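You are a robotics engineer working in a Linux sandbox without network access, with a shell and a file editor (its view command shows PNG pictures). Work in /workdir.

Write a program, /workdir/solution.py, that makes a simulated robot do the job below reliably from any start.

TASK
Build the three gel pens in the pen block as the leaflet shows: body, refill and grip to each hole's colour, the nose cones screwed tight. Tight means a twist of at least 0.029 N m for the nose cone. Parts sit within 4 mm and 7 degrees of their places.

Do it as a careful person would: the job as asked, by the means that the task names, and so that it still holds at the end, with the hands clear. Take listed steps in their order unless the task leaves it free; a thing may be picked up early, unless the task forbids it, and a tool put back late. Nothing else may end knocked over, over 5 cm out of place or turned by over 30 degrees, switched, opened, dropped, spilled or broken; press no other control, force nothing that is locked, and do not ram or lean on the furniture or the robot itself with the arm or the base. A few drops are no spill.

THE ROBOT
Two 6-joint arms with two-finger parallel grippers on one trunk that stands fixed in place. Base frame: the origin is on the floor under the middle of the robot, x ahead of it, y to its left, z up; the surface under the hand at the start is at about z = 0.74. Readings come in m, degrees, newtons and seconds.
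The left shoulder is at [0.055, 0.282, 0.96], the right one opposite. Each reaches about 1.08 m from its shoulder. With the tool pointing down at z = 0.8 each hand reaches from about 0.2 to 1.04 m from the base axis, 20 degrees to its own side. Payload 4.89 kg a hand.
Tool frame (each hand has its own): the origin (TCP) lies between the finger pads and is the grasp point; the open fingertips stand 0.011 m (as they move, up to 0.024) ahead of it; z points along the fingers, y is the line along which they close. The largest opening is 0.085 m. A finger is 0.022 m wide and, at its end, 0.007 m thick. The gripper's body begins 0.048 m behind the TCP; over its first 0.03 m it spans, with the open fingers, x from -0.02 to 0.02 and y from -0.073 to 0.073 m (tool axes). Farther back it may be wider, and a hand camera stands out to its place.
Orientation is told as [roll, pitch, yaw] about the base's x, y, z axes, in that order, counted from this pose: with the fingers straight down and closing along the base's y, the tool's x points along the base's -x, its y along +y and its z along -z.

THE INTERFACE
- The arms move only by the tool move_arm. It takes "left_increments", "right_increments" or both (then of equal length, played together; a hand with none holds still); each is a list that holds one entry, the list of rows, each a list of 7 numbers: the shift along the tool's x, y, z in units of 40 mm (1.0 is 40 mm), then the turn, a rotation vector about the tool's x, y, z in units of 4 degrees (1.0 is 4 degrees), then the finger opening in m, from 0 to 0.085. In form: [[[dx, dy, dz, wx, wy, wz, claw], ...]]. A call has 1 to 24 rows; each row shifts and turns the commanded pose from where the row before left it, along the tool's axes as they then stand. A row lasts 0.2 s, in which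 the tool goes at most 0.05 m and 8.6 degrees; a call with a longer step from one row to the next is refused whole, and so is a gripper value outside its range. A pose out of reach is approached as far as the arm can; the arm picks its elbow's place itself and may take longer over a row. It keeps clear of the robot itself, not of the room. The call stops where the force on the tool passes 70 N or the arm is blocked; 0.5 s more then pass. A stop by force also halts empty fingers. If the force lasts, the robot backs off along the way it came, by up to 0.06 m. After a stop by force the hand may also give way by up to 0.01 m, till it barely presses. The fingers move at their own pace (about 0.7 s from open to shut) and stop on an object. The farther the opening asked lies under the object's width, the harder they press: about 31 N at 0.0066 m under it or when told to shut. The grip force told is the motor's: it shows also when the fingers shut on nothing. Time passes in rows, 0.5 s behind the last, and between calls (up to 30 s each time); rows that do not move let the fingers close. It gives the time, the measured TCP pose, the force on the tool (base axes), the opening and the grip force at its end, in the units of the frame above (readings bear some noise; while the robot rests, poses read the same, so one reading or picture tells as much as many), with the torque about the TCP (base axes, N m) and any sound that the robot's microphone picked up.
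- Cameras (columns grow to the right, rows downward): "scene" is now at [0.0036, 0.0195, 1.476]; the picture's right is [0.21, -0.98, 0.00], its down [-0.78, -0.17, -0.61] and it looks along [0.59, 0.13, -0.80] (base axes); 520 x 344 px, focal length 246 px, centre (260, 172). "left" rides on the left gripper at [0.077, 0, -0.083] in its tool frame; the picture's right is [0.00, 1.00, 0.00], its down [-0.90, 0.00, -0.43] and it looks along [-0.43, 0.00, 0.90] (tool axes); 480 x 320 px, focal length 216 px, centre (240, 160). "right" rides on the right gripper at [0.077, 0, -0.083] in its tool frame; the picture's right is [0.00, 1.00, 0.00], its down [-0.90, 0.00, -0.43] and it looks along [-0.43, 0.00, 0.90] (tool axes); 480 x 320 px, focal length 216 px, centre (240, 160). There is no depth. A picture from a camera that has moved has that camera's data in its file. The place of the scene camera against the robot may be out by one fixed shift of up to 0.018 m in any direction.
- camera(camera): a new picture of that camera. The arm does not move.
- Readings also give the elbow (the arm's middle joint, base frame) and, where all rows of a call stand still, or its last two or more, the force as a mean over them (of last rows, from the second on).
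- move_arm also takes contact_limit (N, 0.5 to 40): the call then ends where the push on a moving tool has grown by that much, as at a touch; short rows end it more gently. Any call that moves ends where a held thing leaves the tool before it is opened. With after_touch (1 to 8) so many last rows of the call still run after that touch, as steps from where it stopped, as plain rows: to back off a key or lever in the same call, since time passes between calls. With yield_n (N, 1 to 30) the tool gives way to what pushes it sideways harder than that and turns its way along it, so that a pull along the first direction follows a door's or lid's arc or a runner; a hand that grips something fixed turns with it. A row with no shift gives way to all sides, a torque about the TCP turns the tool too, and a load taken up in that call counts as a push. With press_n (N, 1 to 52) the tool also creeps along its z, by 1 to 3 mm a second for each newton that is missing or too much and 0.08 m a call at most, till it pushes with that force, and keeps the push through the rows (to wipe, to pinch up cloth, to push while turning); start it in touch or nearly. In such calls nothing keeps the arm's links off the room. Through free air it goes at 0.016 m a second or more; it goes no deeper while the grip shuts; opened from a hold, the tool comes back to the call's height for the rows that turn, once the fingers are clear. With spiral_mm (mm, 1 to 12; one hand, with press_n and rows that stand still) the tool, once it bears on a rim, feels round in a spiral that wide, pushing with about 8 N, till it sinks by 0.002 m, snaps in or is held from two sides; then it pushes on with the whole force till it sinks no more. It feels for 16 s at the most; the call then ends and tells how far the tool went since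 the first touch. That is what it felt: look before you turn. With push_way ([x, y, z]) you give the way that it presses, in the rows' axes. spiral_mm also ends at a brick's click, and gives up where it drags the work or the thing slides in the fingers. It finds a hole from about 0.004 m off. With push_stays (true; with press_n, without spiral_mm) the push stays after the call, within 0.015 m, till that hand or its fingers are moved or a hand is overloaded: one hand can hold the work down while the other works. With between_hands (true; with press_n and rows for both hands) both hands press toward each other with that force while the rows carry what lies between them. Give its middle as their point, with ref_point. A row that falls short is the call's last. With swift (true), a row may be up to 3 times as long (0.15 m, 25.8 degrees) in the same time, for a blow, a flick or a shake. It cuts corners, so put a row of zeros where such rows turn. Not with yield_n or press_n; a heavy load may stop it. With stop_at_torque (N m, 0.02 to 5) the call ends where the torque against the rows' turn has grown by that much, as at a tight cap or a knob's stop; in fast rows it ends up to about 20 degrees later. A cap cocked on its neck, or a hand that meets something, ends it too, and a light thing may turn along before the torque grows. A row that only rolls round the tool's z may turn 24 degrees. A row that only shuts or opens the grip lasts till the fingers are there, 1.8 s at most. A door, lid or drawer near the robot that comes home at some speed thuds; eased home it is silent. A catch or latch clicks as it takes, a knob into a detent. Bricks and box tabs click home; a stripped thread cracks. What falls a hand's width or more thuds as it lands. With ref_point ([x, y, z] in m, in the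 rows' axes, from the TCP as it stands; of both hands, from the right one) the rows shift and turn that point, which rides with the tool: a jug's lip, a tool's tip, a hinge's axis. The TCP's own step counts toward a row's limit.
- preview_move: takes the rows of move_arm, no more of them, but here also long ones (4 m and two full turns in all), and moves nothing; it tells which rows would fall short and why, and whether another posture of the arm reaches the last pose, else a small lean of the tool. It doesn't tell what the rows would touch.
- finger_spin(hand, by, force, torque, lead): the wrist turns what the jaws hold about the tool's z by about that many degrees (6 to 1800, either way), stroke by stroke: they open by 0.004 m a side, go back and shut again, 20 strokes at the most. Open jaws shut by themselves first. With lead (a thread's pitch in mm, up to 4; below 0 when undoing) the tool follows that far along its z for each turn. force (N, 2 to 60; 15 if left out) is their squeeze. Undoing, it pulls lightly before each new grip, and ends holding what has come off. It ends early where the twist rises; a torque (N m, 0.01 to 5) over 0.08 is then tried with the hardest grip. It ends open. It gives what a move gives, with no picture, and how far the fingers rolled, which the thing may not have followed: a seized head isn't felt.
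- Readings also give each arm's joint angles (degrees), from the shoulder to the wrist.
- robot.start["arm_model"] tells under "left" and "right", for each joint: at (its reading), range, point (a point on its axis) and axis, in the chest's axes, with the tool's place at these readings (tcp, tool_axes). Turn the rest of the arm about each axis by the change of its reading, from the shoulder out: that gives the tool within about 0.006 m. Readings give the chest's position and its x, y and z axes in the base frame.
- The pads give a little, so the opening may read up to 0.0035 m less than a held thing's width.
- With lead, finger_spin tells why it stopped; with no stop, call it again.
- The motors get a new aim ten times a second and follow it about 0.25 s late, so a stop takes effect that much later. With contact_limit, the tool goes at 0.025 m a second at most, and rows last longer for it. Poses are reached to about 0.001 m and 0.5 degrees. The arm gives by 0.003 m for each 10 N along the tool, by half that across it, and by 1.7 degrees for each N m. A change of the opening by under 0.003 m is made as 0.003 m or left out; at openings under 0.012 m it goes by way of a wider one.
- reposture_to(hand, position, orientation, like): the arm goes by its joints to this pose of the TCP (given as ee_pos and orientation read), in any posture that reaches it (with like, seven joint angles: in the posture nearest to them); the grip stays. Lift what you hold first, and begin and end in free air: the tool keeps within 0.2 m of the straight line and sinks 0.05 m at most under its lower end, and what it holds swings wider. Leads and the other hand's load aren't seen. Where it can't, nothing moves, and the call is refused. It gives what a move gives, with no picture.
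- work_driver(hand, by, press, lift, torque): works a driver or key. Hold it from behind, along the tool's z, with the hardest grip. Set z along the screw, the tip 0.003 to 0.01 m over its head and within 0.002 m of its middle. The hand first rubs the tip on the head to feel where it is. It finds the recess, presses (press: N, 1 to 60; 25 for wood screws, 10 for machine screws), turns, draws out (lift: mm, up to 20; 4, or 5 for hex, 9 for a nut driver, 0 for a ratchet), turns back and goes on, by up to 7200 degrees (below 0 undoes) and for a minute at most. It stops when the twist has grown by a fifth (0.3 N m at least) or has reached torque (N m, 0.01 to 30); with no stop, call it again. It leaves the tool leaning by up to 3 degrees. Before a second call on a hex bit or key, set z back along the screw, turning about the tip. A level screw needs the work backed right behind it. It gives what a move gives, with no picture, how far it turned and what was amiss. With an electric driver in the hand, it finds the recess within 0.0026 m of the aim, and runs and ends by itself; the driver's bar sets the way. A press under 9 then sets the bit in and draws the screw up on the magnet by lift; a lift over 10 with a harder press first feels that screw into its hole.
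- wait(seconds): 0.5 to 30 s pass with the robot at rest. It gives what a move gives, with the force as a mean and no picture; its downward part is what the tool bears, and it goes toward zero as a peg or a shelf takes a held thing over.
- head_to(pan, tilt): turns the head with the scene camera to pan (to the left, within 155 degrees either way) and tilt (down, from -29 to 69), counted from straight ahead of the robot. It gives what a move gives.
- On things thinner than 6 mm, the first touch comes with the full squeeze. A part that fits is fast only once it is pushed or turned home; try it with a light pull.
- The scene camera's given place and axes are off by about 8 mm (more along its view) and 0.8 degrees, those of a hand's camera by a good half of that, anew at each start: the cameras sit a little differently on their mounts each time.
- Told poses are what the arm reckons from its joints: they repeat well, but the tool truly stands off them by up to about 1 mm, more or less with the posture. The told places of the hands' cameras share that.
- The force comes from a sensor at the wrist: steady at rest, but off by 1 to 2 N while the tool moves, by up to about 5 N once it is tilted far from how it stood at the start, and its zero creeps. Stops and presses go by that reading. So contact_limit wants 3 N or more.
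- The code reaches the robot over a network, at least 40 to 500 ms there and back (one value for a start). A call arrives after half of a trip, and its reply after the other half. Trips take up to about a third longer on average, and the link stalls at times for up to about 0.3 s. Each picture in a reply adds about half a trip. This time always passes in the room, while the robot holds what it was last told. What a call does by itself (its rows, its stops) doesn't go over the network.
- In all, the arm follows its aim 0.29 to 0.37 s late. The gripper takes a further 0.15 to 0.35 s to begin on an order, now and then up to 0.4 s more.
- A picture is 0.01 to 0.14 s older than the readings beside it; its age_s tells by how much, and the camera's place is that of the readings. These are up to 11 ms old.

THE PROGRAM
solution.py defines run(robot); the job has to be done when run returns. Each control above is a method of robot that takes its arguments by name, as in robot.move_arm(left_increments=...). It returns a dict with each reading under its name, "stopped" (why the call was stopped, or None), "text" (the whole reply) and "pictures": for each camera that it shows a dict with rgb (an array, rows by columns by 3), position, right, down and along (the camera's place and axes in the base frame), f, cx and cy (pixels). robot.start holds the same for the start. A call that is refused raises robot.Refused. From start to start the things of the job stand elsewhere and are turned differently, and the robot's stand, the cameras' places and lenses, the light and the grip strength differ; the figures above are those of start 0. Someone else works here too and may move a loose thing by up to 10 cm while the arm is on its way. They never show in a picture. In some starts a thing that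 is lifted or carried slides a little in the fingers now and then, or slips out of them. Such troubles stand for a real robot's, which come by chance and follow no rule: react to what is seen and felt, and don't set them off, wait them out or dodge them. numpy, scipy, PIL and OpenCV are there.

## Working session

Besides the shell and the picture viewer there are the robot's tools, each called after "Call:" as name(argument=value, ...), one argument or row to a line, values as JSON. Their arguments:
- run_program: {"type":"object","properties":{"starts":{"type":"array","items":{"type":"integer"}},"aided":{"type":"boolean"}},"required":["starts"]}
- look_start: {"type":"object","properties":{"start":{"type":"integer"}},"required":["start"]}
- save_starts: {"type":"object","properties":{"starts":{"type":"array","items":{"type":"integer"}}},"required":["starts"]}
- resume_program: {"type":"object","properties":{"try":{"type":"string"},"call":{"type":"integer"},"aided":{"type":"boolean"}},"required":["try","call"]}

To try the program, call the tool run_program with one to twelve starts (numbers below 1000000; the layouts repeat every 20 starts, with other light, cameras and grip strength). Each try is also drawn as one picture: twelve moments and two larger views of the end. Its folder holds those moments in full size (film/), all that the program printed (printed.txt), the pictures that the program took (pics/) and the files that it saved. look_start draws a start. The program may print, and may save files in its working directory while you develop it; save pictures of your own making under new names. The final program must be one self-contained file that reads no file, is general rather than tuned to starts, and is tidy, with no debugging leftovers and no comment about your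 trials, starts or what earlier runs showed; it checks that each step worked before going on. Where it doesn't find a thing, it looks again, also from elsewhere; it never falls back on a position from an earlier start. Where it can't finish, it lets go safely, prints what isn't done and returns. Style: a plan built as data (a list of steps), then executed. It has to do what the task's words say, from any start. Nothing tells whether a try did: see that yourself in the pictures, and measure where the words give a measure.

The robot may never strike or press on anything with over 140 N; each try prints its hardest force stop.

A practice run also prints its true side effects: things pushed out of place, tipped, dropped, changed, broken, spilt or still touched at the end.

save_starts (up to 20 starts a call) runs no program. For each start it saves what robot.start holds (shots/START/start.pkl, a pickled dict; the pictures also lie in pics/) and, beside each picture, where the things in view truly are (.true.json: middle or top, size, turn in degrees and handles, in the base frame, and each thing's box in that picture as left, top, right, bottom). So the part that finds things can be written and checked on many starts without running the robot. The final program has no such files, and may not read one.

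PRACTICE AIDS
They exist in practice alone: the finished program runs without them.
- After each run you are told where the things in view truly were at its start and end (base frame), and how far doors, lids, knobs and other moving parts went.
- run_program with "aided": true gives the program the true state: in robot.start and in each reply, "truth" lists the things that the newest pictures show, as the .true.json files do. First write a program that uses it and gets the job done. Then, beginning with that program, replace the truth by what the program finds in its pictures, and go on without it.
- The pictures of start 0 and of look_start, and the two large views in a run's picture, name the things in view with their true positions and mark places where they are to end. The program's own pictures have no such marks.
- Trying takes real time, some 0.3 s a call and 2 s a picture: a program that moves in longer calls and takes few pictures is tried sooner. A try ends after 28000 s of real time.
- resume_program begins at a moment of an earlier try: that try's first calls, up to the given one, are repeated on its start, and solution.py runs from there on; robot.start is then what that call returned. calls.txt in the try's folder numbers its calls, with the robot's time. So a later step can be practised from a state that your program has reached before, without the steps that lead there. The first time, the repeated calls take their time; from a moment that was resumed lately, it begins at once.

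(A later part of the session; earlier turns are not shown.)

```bash
cd /workdir; cat src/p6_builder.py
```

```text
# ---------------------------------------------------------------- the work

CALIBRATION_PLACES = ((0, -0.1), (0.35, -0.25), (-0.35, -0.3), (0, 0.1), (-0.4, -0.05), (0.4, -0.05), (0, -0.35))
TIGHT = 0.05


class Builder:
    """The robot's skills for this job. Each one raises Trouble where what it sees or feels is amiss."""

    def __init__(self, robot):
        self.robot, self.bench = robot, Bench()
        self.left, self.right = Arm(robot, "left"), Arm(robot, "right")
        self.eyes = {arm: Eye(arm.name, arm) for arm in (self.left, self.right)}
        self.holding = None
        self.last_seen = {}
        self.failed_grasps = []
        self.tight = set()

    # ---- moving and looking

    def other(self, arm):
        return self.right if arm is self.left else self.left

    def nearer(self, point):
        return self.left if point[1] > 0.12 else self.right

    def held(self, arm):
        return arm.load.moved(arm.position, arm.axes)

    def obstacles(self, arm, but=None):
        other = self.other(arm)
        return self.bench.boxes(but) + other.shape() + (self.held(other).boxes() if other.load else [])

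    def travel(self, arm, position, axes, boxes=None):
        """Goes to a pose round all that is known. Tells whether there was a way."""
        legs = arm.route(position, axes, self.obstacles(arm) if boxes is None else boxes)
        for leg in legs or ():
            stopped = arm.follow(*leg)
            self.check_load(arm)
            if stopped:
                raise Trouble(f"the {arm.name} arm was stopped on its way: {stopped}")
        return legs is not None

    def go(self, arm, position, axes):
        if not self.travel(arm, position, axes):
            self.park(self.other(arm))
            if not self.travel(arm, position, axes):
                raise Trouble(f"there is no clear way for the {arm.name} arm")

    def park(self, arm):
        if dist(arm.aim, arm.home()[0]) > 0.01 and arm.load is None and not self.travel(arm, *arm.home()):
            arm.line(arm.aim + 0.03 * UP, speed=0.025, contact_limit=6)
            self.travel(arm, *arm.home())

    def check_load(self, arm):
        if arm.load is not None and arm.opening < arm.least_opening:
            name, self.last_seen[arm.load.kind], arm.load = arm.load.kind.name, arm.position, None
            raise Trouble(f"the {name} slipped out of the {arm.name} hand")

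    def view(self, arm, picture=None):
        picture = picture or self.robot.camera(camera=arm.name)["pictures"][arm.name]
        shape = arm.shape()
        return View(picture, self.eyes[arm], shape[1:2] + shape[4:-6])

    def look(self, arm, marks, count, distance, slant=(0, 45), places=((0, -0.2),)):
        """Takes pictures of some points from as many different sides."""
        if arm.claw < WIDE:
            self.open_wide(arm)
        marks = marks if np.ndim(marks) == 2 else marks + np.vstack([0.007 * circle(4), 0.004 * UP])
        blockers = self.bench.blockers() + self.other(arm).shape()
        views, used = [], []
        for place in (places * count)[:count]:
            for stretch in (1, 1.25, 1.6):
                positions, axes, sights, costs = viewpoints(arm, marks, distance * stretch, place, slant, self.obstacles(arm), blockers)
                if len(costs) > 8:
                    break
            if not len(costs):
                continue
            costs = costs + 0.06 * np.abs(arm.chain.inverse(positions, axes)[0] - arm.q).sum(1)
            for sight in used:
                costs = costs + 1.5 * ramp(np.degrees(np.arccos(np.clip(sights @ sight, -1, 1))), 55, 0) ** 2
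            for best in np.argsort(costs)[:4]:
                if self.travel(arm, positions[best], axes[best]):
                    used.append(sights[best])
                    views.append(self.view(arm))
                    break
        if len(views) < min(count, 2):
            raise Trouble(f"the {arm.name} camera finds no place to look from")
        return views

    def open_wide(self, arm):
        if arm.room(arm.aim[None], arm.aim_axes[None], WIDE, self.obstacles(arm))[0][0] < 0.004:
            if not self.travel(arm, arm.aim + 0.08 * UP, arm.aim_axes):
                self.park(arm)
        arm.set_claw(WIDE)

    # ---- finding things

    def lay_out(self):
        """Finds the stands in the head's picture, with the arms out of the way."""
        for arm in (self.left, self.right):
            if self.eyes[arm].grey is None:
                self.view(arm, self.robot.start["pictures"][arm.name])
            if not self.travel(arm, *arm.home(), self.bench.room + self.other(arm).shape()):
                raise Trouble("the arms cannot get out of the way")
        pan, tilt = self.robot.start["head pan, tilt"]
        for aside in (0, 20, -20):
            if aside:
                self.robot.head_to(pan=pan + aside, tilt=tilt - 5)
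            picture = self.robot.camera(camera="scene")["pictures"]["scene"]
            if self.bench.lay_out(View(picture, Eye("scene"), self.left.shape() + self.right.shape())):
                return
        raise Trouble("the stands are not all in view")

    def calibrate(self, side):
        """Finds how a hand's camera sits from the rings on the block. The left arm's readings set the frame."""
        arm, bench = getattr(self, side), self.bench
        block, before = bench.block, bench.block.pose
        views = self.look(arm, block.middle(), 1, 0.3, slant=(0, 25))
        if block.search(views, before, 0.12) < block.least:
            raise Trouble("the block is not where it was")
        block.pose[2] = before[2] + (block.pose[2] - before[2] + np.pi / 2) % np.pi - np.pi / 2
        views += self.look(arm, block.place(block.spots), 7, 0.22, slant=(10, 50), places=CALIBRATION_PLACES)
        block.pose = block.refined(views, block.pose)[0]
        if len(views) < 5 or block.fit_rings(views, calibrate=True) > 0.4:
            self.eyes[arm].lens = np.zeros(6)
            raise Trouble("the pictures of the block do not agree")
        shift = at_height(block.pose - before, 0)
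        if arm is self.right and np.linalg.norm(shift) < 0.004:
            arm.add_bias(shift)
            block.pose = block.pose - shift
        if arm is self.left:
            bench.holes = block.holes(views)
            bench.leaflet.pose = bench.leaflet.refined(views, bench.leaflet.pose + shift * (np.linalg.norm(shift) < 0.04))[0]
        self.park(arm)

    def survey(self, middle, reach=0.17, distance=0.29):
        """Looks over a piece of the table and takes in the stands and the parts there."""
        arm = self.nearer(middle)
        self.park(self.other(arm))
        views = self.look(arm, at_height(middle, PLATE_TOP), 5, distance, slant=(0, 38))
        self.follow_stands(views, middle, reach)
        self.bench.scan(views, middle, reach)

    def follow_stands(self, views, middle, reach):
        """Refits the stands round a spot. Tells which of them have been moved."""
        bench = self.bench
        near = [stand for stand in (bench.board, bench.rest, bench.block) if flat_dist(stand.pose, middle) < min(reach + 0.08, 0.14)]
        return [stand for stand in near if bench.follow(stand, views) > 0.008]

    def take_stock(self, name):
        stand = getattr(self.bench, name)
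        self.survey(stand.middle(), 0.17 if name == "board" else 0.09)
        self.park(self.nearer(stand.pose))

    def candidates(self, kind, colour):
        """The known loose parts that would do, those with the most room round them first."""
        bench = self.bench
        parts = [part for part in bench.loose if part.kind is kind and part.colour in (colour, None)]
        return sorted(parts, key=lambda part: -clearance(part.balls()[None] + (0, 0, 0.006, 0), bench.boxes(part)[1:])[0])

    def search(self, kind, colour):
        """Looks for a part that is not known to lie anywhere: where it was, round the stands, then all over."""
        bench = self.bench
        home = bench.rest if kind is BODY else bench.board
        places = [(self.last_seen[kind], 0.17)] if kind in self.last_seen else []
        places += [(home.middle(), 0.17), (bench.block.middle(), 0.17)]
        places += [(spot, 0.07) for spot in bench.board.place(lattice((-0.045, 0.045), (0.08,), TABLE))]
        places += [(spot, 0.17) for spot in lattice((0.42, 0.62), (0.05, -0.17, 0.27, -0.39, 0.49), TABLE)]
        for middle, reach in places:
            self.survey(middle, reach, 0.29 if reach > 0.1 else 0.22)
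            if self.candidates(kind, colour):
                return
        raise Lost(f"no {kind.name} is to be found")

    def locate(self, kind, colour):
        """Finds a part and measures it from close by."""
        for _ in range(4):
            if not self.candidates(kind, colour):
                self.search(kind, colour)
            known = self.candidates(kind, colour)[0]
            arm, middle = self.nearer(known.centre), known.centre
            self.last_seen[kind] = middle
            self.park(self.other(arm))
            views = self.look(arm, middle, 6 if kind is CONE else 3, 0.2, slant=(0, 48) if kind is not REFILL else (25, 60))
            for stand in self.follow_stands(views, middle, 0.04):
                self.survey(stand.middle())
                break
            else:
                self.bench.scan(views, middle, 0.04)
                for part in self.candidates(kind, colour):
                    if dist(part.centre, middle) < 0.012:
                        return part
        raise Trouble(f"the {kind.name} keeps escaping a close look")

    # ---- picking up and putting down

    def untried(self, grasps):
        """The grasps, with those marked down that are like one that has failed."""
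        for grasp, (position, axes) in product(grasps, self.failed_grasps):
            if dist(grasp.position, position) < 0.006 and np.abs(np.diag(grasp.axes.T @ axes))[1:].min() > 0.95:
                grasp.merit -= 0.8
        return grasps

    def team_for(self, part, colour):
        """The best arm and grasp with which a part can go straight onto its pen, or None."""
        grasps, best = self.untried(pen_grasps(part)), None
        first = self.nearer(part.centre)
        for arm in (first, self.other(first)):
            other = self.other(arm)
            boxes, tried = self.bench.boxes(part) + other.shape(*other.home(), WIDE), {}
            for grasp in clear_grasps(arm, grasps, boxes, 0.0004):
                lean = tuple(np.round(grasp.load.axis, 2))
                if lean not in tried:
                    tried[lean] = self.seating(arm, grasp.load, colour, but=part)
                if tried[lean] is not None:
                    merit = grasp.merit + min(tried[lean][2] - 0.8, 0)
                    if best is None or merit > best[2]:
                        best = arm, grasp, merit
                if best is not None and grasp.merit <= best[2]:
                    break
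            if best is not None and best[2] > part.kind.good_grasp:
                break
        return best

    def pick(self, arm, part, grasp, least_opening):
        """Takes a part and lifts it clear."""
        self.park(self.other(arm))
        top = part.centre[2] + abs(part.axis[2]) * part.kind.half
        lift = max(0.04, top - grasp.position[2] + 0.04) * UP
        arm.set_claw(grasp.opening)
        self.go(arm, grasp.position + lift, grasp.axes)
        self.failed_grasps.append((grasp.position, grasp.axes))
        stopped = (arm.line(grasp.position + 0.012 * UP, speed=0.02, contact_limit=4)
                   or arm.line(grasp.position, speed=0.008, contact_limit=4))
        if stopped and arm.position[2] > grasp.position[2] + 0.002:
            arm.line(arm.aim + lift, speed=0.04)
            raise Trouble(f"the fingers met something on the way to the {part.kind.name}")
        if stopped:
            arm.line(arm.aim + 0.001 * UP)
        arm.set_claw(part.kind.claw)
        if arm.opening < least_opening:
            arm.set_claw(grasp.opening)
            arm.line(arm.aim + lift, speed=0.04)
            raise Trouble(f"the fingers closed beside the {part.kind.name}")
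        self.bench.forget(part)
        off = arm.axes.T @ (grasp.position - arm.position) * (1, 0, 1)
        arm.load, arm.least_opening = replace(grasp.load, centre=grasp.load.centre + off), least_opening
        arm.line(arm.aim + (0.055 if part.kind is REFILL else 0.04) * UP, speed=0.03)
        self.check_load(arm)
        self.failed_grasps.pop()

    def put_aside(self, arm):
        """Lays what the arm holds on a bare piece of the table."""
        bench, load = self.bench, arm.load
        boxes = self.obstacles(arm)
        room = clearance(np.column_stack([bench.bare, np.zeros(len(bench.bare))])[:, None], boxes[1:], 0.12)
        wish = np.array([0.44, np.clip(arm.position[1], -0.1, 0.3), TABLE])
        spots = bench.bare[np.argsort(np.linalg.norm(bench.bare - wish, axis=1) - 4 * room)[:4]]
        tilts = [arm.axes] if abs(self.held(arm).axis[2]) < 0.35 or load.kind.half < 0.03 else []
        tilts += [axes for axes in aligned(load, heading(0), np.arange(0, 360, 10)) if axes[2, 2] < -0.4 and abs(axes[2, 1]) < 0.1]
        for spot, tilt in product(spots, tilts):
            axes = np.array([yawed(yaw) @ tilt for yaw in range(0, 360, 20)])
            positions = spot - (axes @ load.centre) * (1, 1, 0)
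            part = load.moved(positions[0], axes[0])
            pads = hand_balls(arm.opening)
            lowest = min(gap_below(load.kind, np.concatenate([part.centre, part.axis])[None], [])[0],
                         (pads[:, :3] @ tilt[2] - pads[:, 3]).min() - 0.0005)
            positions = positions - (lowest - 0.0005) * UP
            gaps, spare = arm.room(positions + 0.03 * UP, axes, arm.opening + 0.012, boxes, load)
            toward = axes @ load.axis @ unit(at_height(arm.chain.base - spot, 0))
            for best in np.argsort(-(np.minimum(spare, 25) / 25 + 0.5 * toward))[:6]:
                if gaps[best] > 0.015 and self.travel(arm, positions[best] + 0.03 * UP, axes[best]):
                    if arm.line(positions[best] + 0.008 * UP, speed=0.02, contact_limit=4) or arm.line(positions[best], speed=0.008, contact_limit=3):
                        arm.line(arm.aim + 0.001 * UP)
                    bench.loose.append(self.held(arm))
                    arm.load = None
                    arm.set_claw(max(arm.opening, 2 * max(load.kind.radii)) + 0.012)
                    arm.line(arm.aim + 0.05 * UP, speed=0.04)
                    return
        raise Trouble(f"there is no place to put the {load.kind.name} down")

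    def fetch(self, kind, colour):
        """Gets a part into a hand, by way of the bare table where it leans or is hemmed in."""
        for moves in range(4):
            part = self.locate(kind, colour)
            team = None if part.leaning and kind is CONE and moves < 2 else self.team_for(part, colour)
            in_the_open = clearance(part.balls()[None], self.bench.boxes(part)[1:])[0] > 0.04
            if team and (team[2] > kind.good_grasp or moves > 1 or (in_the_open and moves)):
                self.pick(team[0], part, team[1], kind.least_opening)
                return team[0]
            arm = self.nearer(part.centre)
            grasps = clear_grasps(arm, self.untried(any_grasps(part)), self.obstacles(arm, part), -0.002)
            if not grasps:
                raise Trouble(f"the {kind.name} cannot be reached")
            self.pick(arm, part, grasps[0], min(kind.least_opening, kind.claw + 0.003))
            self.put_aside(arm)
        raise Trouble(f"the {kind.name} does not come to lie well")

    # ---- at the block

    def seating(self, worker, load, colour, but=None):
        """The worker's axes, the helper's holding pose and their merit for putting a part on its pen, or None."""
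        bench, helper = self.bench, self.other(worker)
        seat, best = bench.seat(load.kind, colour), None
        boxes = [box for box in bench.boxes(but) if box.distance(seat.point(-0.01)) > 0.03 or box.half[0] > 0 or load.kind is BODY]
        options = seatings(worker, load, seat, boxes)
        if worker.load is not None:
            options = [(axes, merit + 0.6 * (np.trace(axes.T @ worker.axes) > 2.9)) for axes, merit in options]
        for axes, merit in sorted(options, key=lambda option: -option[1]):
            if best is not None and merit <= best[2]:
                break
            hold = None
            if load.kind is not BODY:
                sweep = [box for bottom in (deepest(load), hover_height(load.kind))
                         for box in worker.shape(tool_position(load, axes, seat, bottom), axes, 0.026)]
                hold = steadying(helper, bench.seat(BODY, colour), boxes + sweep)
                if hold is None:
                    continue
                merit += min(hold[2] - 1.3, 0)
            if best is None or merit > best[2]:
                best = axes, hold, merit
        return best

    def sight_pen(self, arm, colour, marks, count=3):
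        """Measures the block and the pen's body anew. Gives the pictures."""
        bench = self.bench
        for _ in range(3):
            views = self.look(arm, marks(), count, 0.2, slant=(40, 72), places=((0, -0.15),))
            if bench.follow(bench.block, views) < 0.01:
                break
        if BODY in bench.built[colour]:
            hole = bench.block.place(bench.block.spots)[bench.holes[colour]]
            upright = np.concatenate([at_height(hole, BODY.seat), UP])
            body = fit_part(bench.seat(BODY, colour), views, self.blockers(arm), cost=staying(upright, (0.003, 0.003, 0.001), 0.05))
            if body.score < BODY.least:
                raise Trouble(f"the {colour} body is not seen in its hole")
            bench.bodies[colour] = replace(body, centre=body.point((BODY.seat - body.centre[2]) / body.axis[2]))
        return views

    def blockers(self, arm):
        other = self.other(arm)
        return self.bench.blockers() + [box for box in other.shape()[:-6] if box.round == 0]

    def hold(self, helper, pose):
        """The helper closes round the pen's body."""
        position, axes = pose[:2]
        helper.set_claw(HOLD_OPENING)
        if not self.travel(helper, position - HOLD_APPROACH * axes[:, 2], axes):
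            raise Trouble("there is no clear way to the pen for the helping hand")
        self.holding = helper
        if helper.line(position, speed=0.025, contact_limit=4):
            raise Trouble("the helping hand met something on its way to the pen")
        helper.set_claw(0.0)
        if helper.opening < BODY.least_opening:
            raise Trouble("the helping hand closed beside the pen")

    def let_go(self):
        helper, self.holding = self.holding, None
        if helper is not None:
            helper.set_claw(HOLD_OPENING)
            helper.line(helper.aim - HOLD_APPROACH * helper.aim_axes[:, 2], speed=0.05)

    def line_up(self, worker, colour):
        """Brings the held part over its place, as the other hand's camera sees both. Gives the holding pose."""
        bench, helper, kind = self.bench, self.other(worker), worker.load.kind
        for looks in range(4):
            seating = self.seating(worker, worker.load, colour)
            if seating is None:
                raise Trouble(f"the {kind.name} cannot be put on as it lies in the hand")
            axes, seat = seating[0], bench.seat(kind, colour)
            position = tool_position(worker.load, axes, seat, hover_height(kind))
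            if looks and dist(position, worker.position) < 0.012 and np.trace(axes.T @ worker.axes) > 2.97:
                worker.line(position, axes, speed=0.02)
                return seating[1]
            self.go(worker, position, axes)
            before, part = bench.block.pose, self.held(worker)
            views = self.sight_pen(helper, colour, lambda: np.array(
                [part.point(-kind.half), part.point(-kind.half * 0.6), bench.seat(BODY, colour).point(-0.03),
                 bench.seat(BODY, colour).point(0.03)]))
            pads = worker.position + 0.012 * worker.axes[:, 2], worker.axes
            seen = fit_held(part, pads, views, self.blockers(helper))
            if kind.dyed and seen.score > kind.least / 2:
                load = seen.moved(-worker.axes.T @ worker.position, worker.axes.T)
                worker.load = replace(load, axis=unit(load.axis * (1, 0, 1)))
        raise Trouble(f"the {kind.name} cannot be lined up")

    def insert(self, worker, colour):
        """Feels the held part into its place. Tells whether it went in."""
        load, axes = worker.load, worker.aim_axes
        kind, seat = load.kind, self.bench.seat(load.kind, colour)
        enough = min(deepest(load) + 0.006, rim_height(kind) - 0.001)
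        worker.line(tool_position(load, axes, seat, rim_height(kind) + 0.003), speed=0.012, contact_limit=3)
        for _ in range(3):
            before = self.held(worker).point(-kind.half)[2]
            reply = worker.play([[0.0] * 6 + [worker.claw]] * 2, press_n=kind.push, spiral_mm=4,
                                push_way=list(map(float, worker.axes.T @ -seat.axis)))
            worker.rest_here(reply)
            self.check_load(worker)
            bottom = self.held(worker).point(-kind.half)[2]
            if bottom < enough or bottom > before - 0.005:
                break
        if bottom < enough:
            worker.line(worker.aim + 0.0008 * UP)
            return True
        worker.line(at_height(worker.aim, tool_position(load, axes, seat, hover_height(kind))[2]), speed=0.03)
        return False

    def mount(self, kind, colour):
        """Puts one part on the pen of this colour."""
        bench = self.bench
        worker = self.fetch(kind, colour)
        for _ in range(3):
            hold = self.line_up(worker, colour)
            if hold is not None:
                self.hold(self.other(worker), hold)
            if self.insert(worker, colour):
                break
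            self.let_go()
        else:
            raise Trouble(f"the {kind.name} does not go in")
        worker.load = None
        worker.set_claw(2 * max(kind.radii) + 0.01)
        worker.line(at_height(worker.aim, max(worker.aim[2] + 0.04, NECK_TOP + 0.06)), speed=0.04)
        self.let_go()
        bench.built[colour].append(kind)
        self.last_seen[kind] = bench.seat(kind, colour).centre
        self.confirm(self.other(worker), kind, colour)

    def confirm(self, arm, kind, colour):
        """Checks in pictures that a part sits in its pen."""
        bench = self.bench
        views = self.sight_pen(arm, colour, lambda: bench.seat(BODY, colour).point(np.array([[-0.03], [0.03], [0.07]])), 2)
        seat = bench.seat(kind, colour)
        if kind is GRIP or kind is CONE:
            seen = fit_part(seat, views, self.blockers(arm), cost=staying(np.concatenate([seat.centre, seat.axis]), (0.002, 0.002, 0.008), 0.05))
            self.seen = seen

    def screw(self, colour):
        """Screws the nose cone tight from above while the other hand holds the body."""
        bench = self.bench
        marks = lambda: bench.seat(BODY, colour).point(np.array([[-0.03], [0.03], [0.07]]))
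        worker = max((self.right, self.left), key=lambda arm: (self.screwing(arm, colour) or [-9])[-1] + 0.3 * (arm is self.right))
        helper = self.other(worker)
        for looks in range(3):
            poses = self.screwing(worker, colour)
            if poses is None:
                raise Trouble("the nose cone cannot be reached from above")
            position, axes, hold, _ = poses
            if looks and dist(position + 0.03 * UP, worker.position) < 0.01:
                break
            worker.set_claw(0.022)
            self.go(worker, position + 0.03 * UP, axes)
            self.sight_pen(helper, colour, marks, 2)
        self.hold(helper, hold)
        worker.line(position + 0.03 * UP, axes)
        if worker.line(position, speed=0.015, contact_limit=4):
            raise Trouble("the fingers met the nose cone's tip")
        rolled = 0
        while rolled < 2000:
            reply = self.robot.finger_spin(hand=worker.name, by=480, force=15, torque=TIGHT, lead=1.0 * (rolled < 900))
            worker.rest_here(reply)
            worker.claw = worker.opening
            rolled += abs(reply["fingers rolled"])
            if "twist" in reply["text"] and "rose" in reply["text"]:
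                break
        worker.line(worker.aim + 0.05 * UP, speed=0.04)
        self.let_go()
        if not 700 < rolled < 2000:
            raise Trouble(f"the nose cone turned by {rolled:.0f} degrees")

    def screwing(self, worker, colour):
        """The worker's pose on the nose cone, the helper's holding pose and their merit, or None."""
        bench = self.bench
        body = bench.seat(BODY, colour)
        position = body.point(0.8825 - BODY.seat + fingertip(0.013))
        boxes = [box for box in bench.boxes() if box.distance(body.point(0.04)) > 0.03 or box.half[0] > 0]
        axes = turn(np.cross(UP, body.axis)) @ np.array([attitude(yaw) for yaw in range(-180, 180, 30)])
        q, spare = worker.chain.inverse(np.tile(position + 0.03 * UP, (len(axes), 1)), axes)
        best = np.argmin(np.abs(q[:, 5]))
        swing = axes[np.abs(q[:, 5] - q[best, 5]) < np.radians(100)]
        gap = worker.room(np.tile(position, (len(swing), 1)), swing, 0.022, boxes)[0].min()
        if gap < 0.003 or spare[best] < 4:
            return None
        hold = steadying(self.other(worker), body, boxes + [box for turned in swing for box in worker.shape(position, turned, 0.022)])
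        return hold and (position, axes[best], hold, min(hold[2], 1.3) + min(spare[best], 20) / 20)

    def clear_hands(self):
        """Lets go safely and takes both hands away."""
        for arm in (self.left, self.right):
            if arm is not self.holding and flat_dist(arm.position, self.bench.block.pose if self.bench.block.pose is not None else (9, 9)) < 0.12:
                arm.line(arm.aim + max(0.0, NECK_TOP + 0.06 - arm.aim[2]) * UP, speed=0.025, contact_limit=6)
        self.let_go()
        for arm in (self.left, self.right):
            if arm.load is not None:
                self.park(self.other(arm))
                self.put_aside(arm)
        for arm in (self.left, self.right, self.left):
            self.park(arm)


# ---------------------------------------------------------------- the plan

@dataclass(frozen=True)
class Step:
    name: str
    skill: str
    arguments: tuple = ()
    pen: str = None     # the steps of one pen depend on each other; all depend on those of no pen
    tries: int = 3


PLAN = [Step("find the stands", "lay_out"),
        Step("set the left camera true", "calibrate", ("left",)),
        Step("set the right camera true", "calibrate", ("right",)),
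        Step("look over the parts board", "take_stock", ("board",)),
        Step("look over the pen rest", "take_stock", ("rest",))]
PLAN += [Step(f"put in the {colour} body", "mount", (BODY, colour), colour, 6) for colour in COLOURS]
PLAN += [Step(f"put in the {colour} refill", "mount", (REFILL, colour), colour, 6) for colour in COLOURS]
PLAN += [Step(f"put on the {colour} grip", "mount", (GRIP, colour), colour, 6) for colour in COLOURS]
PLAN += [step for colour in COLOURS for step in (Step(f"put a nose cone on the {colour} pen", "mount", (CONE, colour), colour, 6),
                                                 Step(f"screw the {colour} pen's nose cone tight", "screw", (colour,), colour))]


def attempt(builder, skill, *arguments):
    """Runs one skill. Gives the trouble that stopped it, or None."""
    try:
        getattr(builder, skill)(*arguments)
    except (Trouble, builder.robot.Refused) as trouble:
        return trouble
    return None


def run(robot):
    builder, undone = Builder(robot), []
    for step in PLAN:
        if any(failed.pen in (None, step.pen) for failed in undone):
            undone.append(step)
            continue
        for _ in range(step.tries):
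            trouble = attempt(builder, step.skill, *step.arguments)
            if trouble is None:
                break
            print(f"{step.name}: {trouble}")
            attempt(builder, "clear_hands")
            if isinstance(trouble, Lost):
                break
        if trouble is not None:
            undone.append(step)
    attempt(builder, "clear_hands")
    print("Not done: " + "; ".join(step.name for step in undone) if undone else "All three pens are built.")
```

```bash
cd /workdir; ls runs | tail -5; ls runs/020_start1 | head; head -c 7000 runs/020_start1/log.txt; ls runs/020_start1/pics | wc -l; df -h /workdir | tail -1
```

```text
019_start36
019_start37
019_start38
019_start39
020_start1
calls.txt
film
film.png
log.txt
pics
printed.txt
solution.py
[0 p0 0s] == lay_out [] cpu 1
[3 p1 8s] == calibrate ['left'] cpu 7
[26 p9 84s]   rings 0.22 n8 [545.  143.9] bias [0.  0.  0.3]
[28 p9 93s] == calibrate ['right'] cpu 11
[50 p17 160s]   rings 0.20 n8 [544.8 144.3] bias [0.  0.  0.3]
[52 p17 169s] == take_stock ['board'] cpu 15
[69 p22 222s]   parts board moved 3
[69 p22 222s]  survey [541.  -84.9]: pib 0.00, teb 0.00, pub 0.00, pir 1.31, ter 1.06, pur 1.22, pig 1.59, teg 1.58, pug 1.34, n 0.48, n 0.46, n 0.41
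[70 p22 241s] == take_stock ['rest'] cpu 30
[83 p27 285s]   pen rest moved 7
[83 p27 285s]  survey [536.5 397.4]: pir 1.31, ter 1.06, pur 1.22, pig 1.59, teg 1.58, pug 1.34, n 0.48, n 0.46, n 0.41, pib 1.10, teb 1.26, pub 1.14
[84 p27 292s] == mount ['body', 'pink'] cpu 33
[90 p30 310s]  located pink body [541.  402.6 766.1] tilt 90 hd -63 sc 1.03 err [0.  0.6 0.1] truth tilt 90
[90 p30 310s]   team ('left', np.float64(2.9))
[90 p30 310s]  pick left merit 2.90 open 20 lean 60 down 30 roll 0 load [13.2  0.   9.9]
[97 p30 334s]   picked op 0.0112 sq 25.1
[107 p33 366s]   pen n3 
[107 p33 366s]   held moved [-0.6  0.1  0.6] turned 0.5 sc 0.98 err [ 0.5 -0.3 -2. ] truth tilt 0 | assumed err [ 0.7 -0.2 -1.1] truth tilt 0
[108 p33 369s]   insert left seat [576.6 189.  752. ] deepest 752.0
[110 p33 386s]    move_arm left z=0.81 op=0.0112 F=[0.7, 3.2, -2.4] Mz=0.07 stop=stopped in row 2 (left hand): it sank and bears ag ['the left tool went since the first touch: [-0.0004, -0.0008, 0.0001]']
[111 p33 388s]   inserted True bottom [576.9 188.6 751.5] op 0.0112
[117 p35 403s] !!! the pink body is not seen in its hole
put in the pink body: the pink body is not seen in its hole
[117 p35 403s] == clear_hands [] cpu 39
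[122 p35 421s] == mount ['body', 'pink'] cpu 39
[122 p35 421s]  search body pink
[139 p40 479s]  survey [576.6 189. ]: pir 1.31, ter 1.06, pur 1.22, pig 1.59, teg 1.58, pug 1.34, n 0.48, n 0.46, n 0.41, teb 1.26, pub 1.14
[153 p45 523s]  survey [539.9 404. ]: pir 1.31, ter 1.06, pur 1.22, pig 1.59, teg 1.58, pug 1.34, n 0.48, n 0.46, n 0.41, teb 1.34, pub 1.14
[168 p50 570s]  survey [544.8 143.2]: pir 1.31, ter 1.06, pur 1.22, pig 1.59, teg 1.58, pug 1.34, n 0.41, teb 1.34, pub 1.14, n 0.50, n 0.46
[192 p55 661s]  survey [619.9 -33.2]: pir 1.31, teg 1.58, pug 1.34, n 0.41, teb 1.34, pub 1.14, n 0.50, n 0.46, ter 0.99, pur 1.13, pig 1.67
[216 p60 739s]  survey [ 626.4 -123. ]: teg 1.58, pug 1.34, teb 1.34, pub 1.14, n 0.50, n 0.46, ter 0.99, pir 1.24, pur 1.25, pig 1.61, n 0.44
[231 p65 797s]  survey [420.  50.]: teg 1.58, pug 1.34, teb 1.34, pub 1.14, ter 0.99, pir 1.24, pur 1.25, pig 1.61, n 0.44, n 0.51, n 0.46
[244 p70 848s]  survey [ 420. -170.]: teb 1.34, pub 1.14, ter 0.99, pir 1.24, pur 1.25, pig 1.61, n 0.51, n 0.46, teg 1.51, pug 1.31, n 0.49
[256 p74 891s] !!! row 6 steps farther than a row can; nothing moved
put in the pink body: row 6 steps farther than a row can; nothing moved
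[256 p74 891s] == clear_hands [] cpu 95
[258 p74 900s] == mount ['body', 'pink'] cpu 95
[258 p74 900s]  search body pink
[272 p79 947s]  survey [576.6 189. ]: teb 1.34, pub 1.14, ter 0.99, pir 1.24, pur 1.25, pig 1.61, n 0.51, n 0.46, teg 1.51, pug 1.31, n 0.49
[285 p84 990s]  survey [540.7 402.6]: ter 0.99, pir 1.24, pur 1.25, pig 1.61, n 0.51, n 0.46, teg 1.51, pug 1.31, n 0.49, teb 1.29, pub 1.14
[304 p89 1049s]  survey [544.6 143.2]: ter 0.99, pir 1.24, pur 1.25, pig 1.61, teg 1.51, pug 1.31, n 0.49, teb 1.29, pub 1.14, n 0.53, n 0.42
[328 p94 1139s]  survey [620.9 -35.6]: pir 1.24, teg 1.51, pug 1.31, n 0.49, teb 1.29, pub 1.14, n 0.53, n 0.42, ter 0.99, pur 1.15, pig 1.64
[352 p99 1218s]  survey [ 626.  -125.5]: teg 1.51, pug 1.31, teb 1.29, pub 1.14, n 0.53, n 0.42, ter 0.99, pir 1.24, pur 1.24, pig 1.62, n 0.45
[367 p104 1275s]  survey [420.  50.]: teg 1.51, pug 1.31, teb 1.29, pub 1.14, ter 0.99, pir 1.24, pur 1.24, pig 1.62, n 0.45, n 0.57, n 0.44
[380 p109 1322s]  survey [ 420. -170.]: teb 1.29, pub 1.14, ter 0.99, pir 1.24, pur 1.24, pig 1.62, n 0.57, n 0.44, teg 1.53, pug 1.34, n 0.51
[392 p113 1366s] !!! row 6 steps farther than a row can; nothing moved
put in the pink body: row 6 steps farther than a row can; nothing moved
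[392 p113 1366s] == clear_hands [] cpu 148
[394 p113 1375s] == mount ['body', 'pink'] cpu 148
[394 p113 1375s]  search body pink
[408 p118 1422s]  survey [576.6 189. ]: teb 1.29, pub 1.14, ter 0.99, pir 1.24, pur 1.24, pig 1.62, n 0.57, n 0.44, teg 1.53, pug 1.34, n 0.51
[421 p123 1465s]  survey [540.8 402.2]: ter 0.99, pir 1.24, pur 1.24, pig 1.62, n 0.57, n 0.44, teg 1.53, pug 1.34, n 0.51, teb 1.28, pub 1.14
[440 p128 1525s]  survey [544.7 143.2]: ter 0.99, pir 1.24, pur 1.24, pig 1.62, teg 1.53, pug 1.34, n 0.51, teb 1.28, pub 1.14, n 0.53, n 0.39
[464 p133 1617s]  survey [620.8 -35.5]: pir 1.24, teg 1.53, pug 1.34, n 0.51, teb 1.28, pub 1.14, n 0.53, n 0.39, ter 1.00, pur 1.14, pig 1.62
[488 p138 1695s]  survey [ 625.9 -125.3]: teg 1.53, pug 1.34, teb 1.28, pub 1.14, n 0.53, n 0.39, ter 1.00, pir 1.24, pur 1.25, pig 1.62, n 0.53
[503 p143 1752s]  survey [420.  50.]: teg 1.53, pug 1.34, teb 1.28, pub 1.14, ter 1.00, pir 1.24, pur 1.25, pig 1.62, n 0.53, n 0.52, n 0.44
[516 p148 1803s]  survey [ 420. -170.]: teb 1.28, pub 1.14, ter 1.00, pir 1.24, pur 1.25, pig 1.62, n 0.52, n 0.44, teg 1.53, pug 1.34, n 0.51
[528 p152 1846s] !!! row 6 steps farther than a row can; nothing moved
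put in the pink body: row 6 steps farther than a row can; nothing moved
[528 p152 1846s] == clear_hands [] cpu 206
[530 p152 1855s] == mount ['body', 'pink'] cpu 206
[530 p152 1855s]  search body pink
[544 p157 1903s]  survey [576.6 189. ]: teb 1.28, pub 1.14, ter 1.00, pir 1.24, pur 1.25, pig 1.62, n 0.52, n 0.44, teg 1.53, pug 1.34, n 0.51
[557 p162 1945s]  survey [540.6 402.1]: ter 1.00, pir 1.24, pur 1.25, pig 1.62, n 0.52, n 0.44, teg 1.53, pug 1.34, n 0.51, teb 1.28, pub 1.16
[576 p167 2005s]  survey [544.7 143.2]: ter 1.00, pir 1.24, pur 1.25, pig 1.62, teg 1.53, pug 1.34, n 0.51, teb 1.28, pub 1.16, n 0.55, n 0.39
[600 p172 2096s]  survey [620.1 -35.5]: pir 1.24, teg 1.53, pug 1.34, n 0.51, teb 1.28, pub 1.16, n 0.55, n 0.39, ter 1.00, pur 1.15, pig 1.66
[622 p177 2167s]  survey [ 625.1 -125.3]: teg 1.53, pug 1.34, teb 1.28, pub 1.16, n 0.55, n 0.39, ter 1.00, pir 1.24, pur 1.20, pig 1.71, n 0.42
[638 p182 2231s]  survey [420.  50.]: teg 1.53, pug 1.34, teb 1.28, pub 1.16, ter 1.00, pir 1.24, pur 1.20, pig 1.71, n 0.42, n 0.54, n 0.47
[652 p187 2281s]  survey [ 420. -170.]: teb 1.28, pub 1.16, ter 1.00, pir 1.24, pur 1.20, pig 1.71, n 0.54, n 0.47, teg 1.55, pug 1.34, n 0.45
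[663 p191 2322s] !!! row 6 steps farther than a row can; nothing moved
put in the pink body: row 6 steps farther than a row can; nothing moved
[663 p191 2322s] == clear_hands [] cpu 266
[665 p191 2332s] == mount ['body', 'pink'] cpu 266
[665 p191 2332s]  search body pink
[679 p196 2379s]  survey [576.6 189. ]: teb 1.28, pub 1.16, ter 1.00, pir 1.24, pur 1.20, pig 1.71, n 0.54, n 0.47, teg 1.55, pug 1.34, n 0.45
[692 p201 2421s]  survey [1118
/dev/vda        252G  3.0G   79G   4% /
```

```bash
cd /workdir; cat dev/lib.py; cat dev/mont.py; ls dev data view | head -120 | tr '\n' ' '
```

```text
import pickle,glob,sys,time
import numpy as np, cv2
def load(s):
    d=pickle.load(open(f'/workdir/data/{s}.pkl','rb'))
    T={}
    for v in d['views']:
        for t in v['truth']:
            if not any(k[0]==t['name'] and np.linalg.norm(np.subtract(k[1],t['centre']))<.004 for k in T): T[(t['name'],tuple(t['centre']))]=t
    d['get']=lambda n:[t for k,t in T.items() if k[0]==n]
    return d
def sheet(ims,cols,out,rgb=True):
    h=max(i.shape[0] for i in ims);w=max(i.shape[1] for i in ims)
    W=np.zeros((h*((len(ims)+cols-1)//cols),w*cols,3),np.uint8)
    for k,i in enumerate(ims):
        if i.ndim==2: i=np.dstack([i]*3)
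        W[h*(k//cols):h*(k//cols)+i.shape[0],w*(k%cols):w*(k%cols)+i.shape[1]]=i
    cv2.imwrite(out,W[...,::-1] if rgb else W)
def label(im,t):
    im=np.ascontiguousarray(im); cv2.putText(im,str(t),(2,12),0,.45,(255,255,0),1); return im
class FakeArm: pass
def views(d,s,G,tag=None,cam=None,cal=True):
    out=[]; eyes=d.setdefault('eyes',{})
    for v in d['views']:
        c=v['cam']
        if v['tag']=='start' and c=='scene': continue
        if c not in eyes:
            a=None
            if c!='scene':
                a=FakeArm(); a.bias=np.zeros(3)
            eyes[c]=G['Eye'](c,a)
            if a and cal:
                x=pickle.load(open(f"/workdir/data/{s}_{c}.cal",'rb')); eyes[c].lens=x[:6]
                a.bias=x[8:11]-[*d['get']('pen block')[0]['centre'][:2],.7812]
        elif (tag and not v['tag'].startswith(tag)) or (cam and c!=cam): continue
        boxes=[]
        if c!='scene':
            st=d['start']; o=st[c+'_orientation']
            p,ax,op=v.get('pose') or (np.array(st[c+'_ee_pos']),G['attitude'](o[2],o[1],o[0]),.085)
            boxes=[b.moved(p-eyes[c].arm.bias,ax) for b,_ in G['hand_shape'](op)[4:]+G['hand_shape'](0)[1:2]]
        w=G['View'](v['pic'],eyes[c],boxes); w.tag=v['tag']; w.rgb=np.array(v['pic']['rgb'],np.uint8)
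        if (tag and not v['tag'].startswith(tag)) or (cam and c!=cam) or (not tag and (c=='scene' or v['tag']=='start')): continue
        out.append(w)
    return out
def src(*names):
    G={}
    exec(compile(''.join(open(f).read() for n in names for f in sorted(glob.glob(f'/workdir/src/p{n}_*.py'))),'src','exec'),G); return G
def crop(v,P,r=32,sc=3):
    c=v.project(np.array(P,float)); M=np.array([[sc,0,sc*(r-c[0]+.5)-.5],[0,sc,sc*(r-c[1]+.5)-.5]])
    im=cv2.warpAffine(v.rgb,M,(2*r*sc,2*r*sc),flags=cv2.INTER_CUBIC)
    return im,lambda Q:((v.project(np.array(Q,float))-c+r)*sc-.5)
def dots(im,uv,col=(255,255,0)):
    for p in uv.reshape(-1,2):
        x,y=int(round(p[0])),int(round(p[1]))
        if 0<=x<im.shape[1] and 0<=y<im.shape[0]: im[y,x]=col
import sys
from PIL import Image, ImageDraw
# mont.py out cols scale [rot] files...
out,cols,sc=sys.argv[1],int(sys.argv[2]),float(sys.argv[3]); fs=sys.argv[4:]
rot=False
if fs[0]=='rot': rot=True; fs=fs[1:]
ims=[Image.open(f).convert('RGB') for f in fs]
if rot: ims=[i.rotate(180) for i in ims]
ims=[i.resize((int(i.width*sc),int(i.height*sc)),Image.LANCZOS) for i in ims]
w=max(i.width for i in ims);h=max(i.height for i in ims)
W=Image.new('RGB',(w*cols,h*((len(ims)+cols-1)//cols)))
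for k,(i,f) in enumerate(zip(ims,fs)):
    ImageDraw.Draw(i).text((4,4),f.split('/')[-1],fill=(255,255,0)); W.paste(i,(w*(k%cols),h*(k//cols)))
W.save(out)
data: 20.bench 20.pkl 20_left.cal 20_right.cal 21.bench 21.pkl 21_left.cal 21_right.cal 22.bench 22.pkl 22_left.cal 22_right.cal 23.bench 23.pkl 23_left.cal 23_right.cal 24.bench 24.pkl 24_left.cal 24_right.cal 25.bench 25.pkl 25_left.cal 25_right.cal 26.bench 26.pkl 26_left.cal 26_right.cal 27.bench 27.pkl 27_left.cal 27_right.cal 28.bench 28.pkl 28_left.cal 28_right.cal 29.bench 29.pkl 29_left.cal 29_right.cal 30.bench 30.pkl 30_left.cal 30_right.cal 31.bench 31.pkl 31_left.cal 31_right.cal 32.bench 32.pkl 32_left.cal 32_right.cal 33.bench 33.pkl 33_left.cal 33_right.cal 34.bench 34.pkl 34_left.cal 34_right.cal 35.bench 35.pkl 35_left.cal 35_right.cal 36.bench 36.pkl 36_left.cal 36_right.cal 37.bench 37.pkl 37_left.cal 37_right.cal 38.bench 38.pkl 38_left.cal 38_right.cal 39.bench 39.pkl 39_left.cal 39_right.cal cone_labels.pkl  dev: base.py build.sh collect.py debug.py e1.py e10.py e11.py e12.py e13.py e14.py e2.py e3.py e4.py e5.py e6.py e7.py e8.py e9.py last.sh lib.py mont.py t_cal.py t_chain.py t_cone.py t_cone2.py t_cone3.py t_cone4.py t_false.py t_parts.py t_plan.py t_scan.py t_stand.py v1.py v2.py v3.py v4.py 
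```

```bash
cd /workdir; ls runs/020_start1/pics | sed -n 60,80p | tr '\n' ' '; grep -n -E "located|pick|held|insert|pen n|!!!" runs/020_start1/log.txt | grep -v "row 6" | cut -c1-220 | sed -n 9,60p; ls -la --time-style=full-iso runs/020_start1 | head -12
```

```text
1009_right.png 1014_right.json 1014_right.png 1018_right.json 1018_right.png 1023_right.json 1023_right.png 1025_right.json 1025_right.png 1028_right.json 1028_right.png 102_left.json 102_left.png 1032_right.json 1032_right.png 1036_right.json 1036_right.png 1038_right.json 1038_right.png 1041_right.json 1041_right.png 86:[804 p233 2821s]  located teal body [581.2 423.  766. ] tilt 90 hd -63 sc 1.15 err [-0.8  1.   0. ] truth tilt 90
88:[804 p233 2821s]  pick left merit 2.90 open 20 lean 60 down 30 roll -0 load [13.2  0.   9.9]
90:[810 p233 2842s] !!! the fingers met something on the way to the body
95:[822 p236 2887s]  located teal body [581.8 424.8 766. ] tilt 90 hd -63 sc 1.16 err [-1.2  0.8  0. ] truth tilt 90
97:[822 p236 2887s]  pick left merit 2.90 open 20 lean -60 down 30 roll 0 load [-4.6  0.  14.9]
98:[829 p236 2911s]   picked op 0.0117 sq 24.8
99:[839 p239 2941s]   pen n3 
100:[839 p239 2941s]   held moved [ 0.2 -0.3 -0.2] turned 1.0 sc 0.65 err [-0.6 -0.2 -2.2] truth tilt 0 | assumed err [-0.3  0.1 -2.2] truth tilt 0
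101:[840 p239 2944s]   insert left seat [544.3 143.2 752. ] deepest 752.0
103:[843 p239 2972s]   inserted True bottom [544.1 140.4 750.1] op 0.0117
104:[849 p241 2988s] !!! the teal body is not seen in its hole
116:[984 p279 3481s] !!! the left arm was stopped on its way: out of reach
128:[1114 p317 3957s] !!! the left arm was stopped on its way: out of reach
140:[1245 p355 4434s] !!! the left arm was stopped on its way: out of reach
152:[1374 p393 4907s] !!! the left arm was stopped on its way: out of reach
156:[1383 p396 4940s]  located purple body [501.9 383.  766. ] tilt 90 hd -63 sc 1.08 err [-1.1 -0.  -0. ] truth tilt 90
158:[1383 p396 4940s]  pick left merit 2.90 open 20 lean 60 down 30 roll -0 load [13.2  0.   9.9]
159:[1391 p396 4970s]   picked op 0.0112 sq 24.8
160:[1397 p396 5002s] !!! the right arm was stopped on its way: out of reach
165:[1421 p399 5085s]  located purple body [340.7  79.4 745.7] tilt 90 hd 60 sc 1.32 err [-0.3 -0.6 -0.3] truth tilt 90
167:[1421 p399 5085s]  pick right merit 1.30 open 20 lean 75 down 15 roll -0 load [19.3  0.  17.3]
168:[1428 p399 5112s]   picked op 0.0117 sq 24.6
169:[1443 p402 5177s]   pen n3 
170:[1443 p402 5177s]   held moved [-1.   0.1 -0.6] turned 0.7 sc 0.91 err [-0.8  0.3 -1.1] truth tilt 0 | assumed err [-0.3 -0.4 -0.3] truth tilt 0
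171:[1444 p402 5180s]   insert right seat [513.1  96.3 752. ] deepest 752.0
173:[1447 p402 5208s]   inserted True bottom [512.6  97.3 751.2] op 0.0112
174:[1453 p404 5224s] !!! the purple body is not seen in its hole
186:[1589 p442 5742s] !!! the left arm was stopped on its way: out of reach
198:[1718 p480 6224s] !!! the left arm was stopped on its way: out of reach
211:[1846 p518 6702s] !!! the left arm was stopped on its way: out of reach
224:[1976 p556 7183s] !!! the left arm was stopped on its way: out of reach
total 1692
drwxr-xr-x  4 agent agent    4096 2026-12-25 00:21:36.914906343 +0000 .
drwxr-xr-x 43 agent agent    4096 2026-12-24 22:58:11.147131146 +0000 ..
-rw-r--r--  1 agent agent   42932 1970-01-01 00:00:00.000000000 +0000 calls.txt
drwxr-xr-x  2 agent agent    4096 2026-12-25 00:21:36.670906354 +0000 film
-rw-r--r--  1 agent agent 1502353 1970-01-01 00:00:00.000000000 +0000 film.png
-rw-r--r--  1 agent agent   21273 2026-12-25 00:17:49.883713511 +0000 log.txt
drwxr-xr-x  2 agent agent   36864 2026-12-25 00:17:40.371831226 +0000 pics
-rw-r--r--  1 agent agent     618 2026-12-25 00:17:49.886916538 +0000 printed.txt
-rw-r--r--  1 agent agent   94688 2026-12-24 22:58:11.156803316 +0000 solution.py
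```

```bash
cd /workdir; sed -n 105,120p runs/020_start1/calls.txt; for d in runs/01[6-9]_*; do echo $d $(stat -c %y $d/solution.py | cut -c12-19) $(stat -c %y $d/printed.txt | cut -c12-19) $(tail -1 $d/calls.txt | cut -c1-40) $(ls $d/pics | wc -l); done; ls runs/020_start1/pics | grep -E "^(10[0-9]|11[0-9])_" | tr '\n' ' '
```

```text
105 360.3 s camera
106 365.8 s move_arm
107 366.4 s camera
108 368.8 s move_arm
109 371.5 s move_arm
110 386.3 s move_arm
111 387.6 s move_arm
112 389.3 s move_arm
113 393.9 s move_arm
114 395.8 s move_arm
115 396.3 s camera
116 402.6 s move_arm
117 403.1 s camera
118 404.9 s move_arm
119 406.5 s move_arm
120 412.6 s move_arm
runs/016_start0 21:30:00 21:35:07 214 467.1 s wait 48
runs/017_start20 21:44:57 21:47:47 117 285.2 s move_arm 90
runs/017_start27 21:44:57 21:47:48 121 283.3 s move_arm 96
runs/018_start21 21:49:10 21:52:12 119 288.0 s move_arm 86
runs/018_start22 21:48:32 21:51:37 117 301.1 s move_arm 90
runs/018_start23 21:49:08 21:51:50 110 271.9 s move_arm 90
runs/018_start24 21:48:33 21:51:23 105 279.9 s move_arm 90
runs/018_start25 21:48:32 21:51:42 125 299.1 s move_arm 94
runs/018_start26 21:48:33 21:51:22 108 260.9 s move_arm 84
runs/018_start28 21:49:08 21:52:11 121 301.3 s move_arm 92
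runs/018_start29 21:49:35 21:52:51 132 301.7 s move_arm 96
runs/018_start30 21:49:09 21:52:22 126 308.0 s move_arm 96
runs/019_start31 21:53:52 21:57:57 125 307.9 s move_arm 96
runs/019_start32 21:53:53 21:57:16 107 254.3 s move_arm 90
runs/019_start33 21:54:39 21:57:58 114 256.8 s move_arm 96
runs/019_start34 21:54:34 21:58:09 120 274.2 s move_arm 90
runs/019_start35 21:55:17 21:59:08 123 336.0 s move_arm 92
runs/019_start36 21:54:30 21:57:52 112 276.8 s move_arm 88
runs/019_start37 21:54:30 21:58:25 125 334.1 s move_arm 96
runs/019_start38 21:53:52 21:57:30 115 265.3 s move_arm 90
runs/019_start39 21:53:53 21:58:09 130 318.9 s move_arm 96
102_left.json 102_left.png 107_left.json 107_left.png 110_left.json 110_left.png 114_left.json 114_left.png 116_left.json 116_left.png 119_left.json 119_left.png 
```

```bash
cd /workdir; ls runs/020_start1/pics/*.png | xargs -n1 basename | sort -n | sed -n 28,42p | tr '\n' ' '; cat runs/020_start1/pics/$(ls runs/020_start1/pics | grep json | sort -n | sed -n 36p)
```

```text
102_left.png 107_left.png 110_left.png 114_left.png 116_left.png 119_left.png 134_right.png 136_right.png 138_right.png 148_right.png 150_right.png 159_left.png 164_left.png 167_left.png 173_left.png {"position": [0.4077, 0.1891, 0.9247], "right": [-0.0035, 1.0, 0.0044], "down": [0.4162, -0.0025, 0.9092], "along": [0.9092, 0.005, -0.4161], "f": 215.7, "cx": 240.0, "cy": 160.0, "age_s": 0.087}
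```

```bash
cd /workdir; P=runs/020_start1/pics; python dev/mont.py view/a.png 3 1.0 $P/134_right.png $P/136_right.png $P/138_right.png $P/148_right.png $P/150_right.png $P/159_left.png
```

```text
(no output)
```

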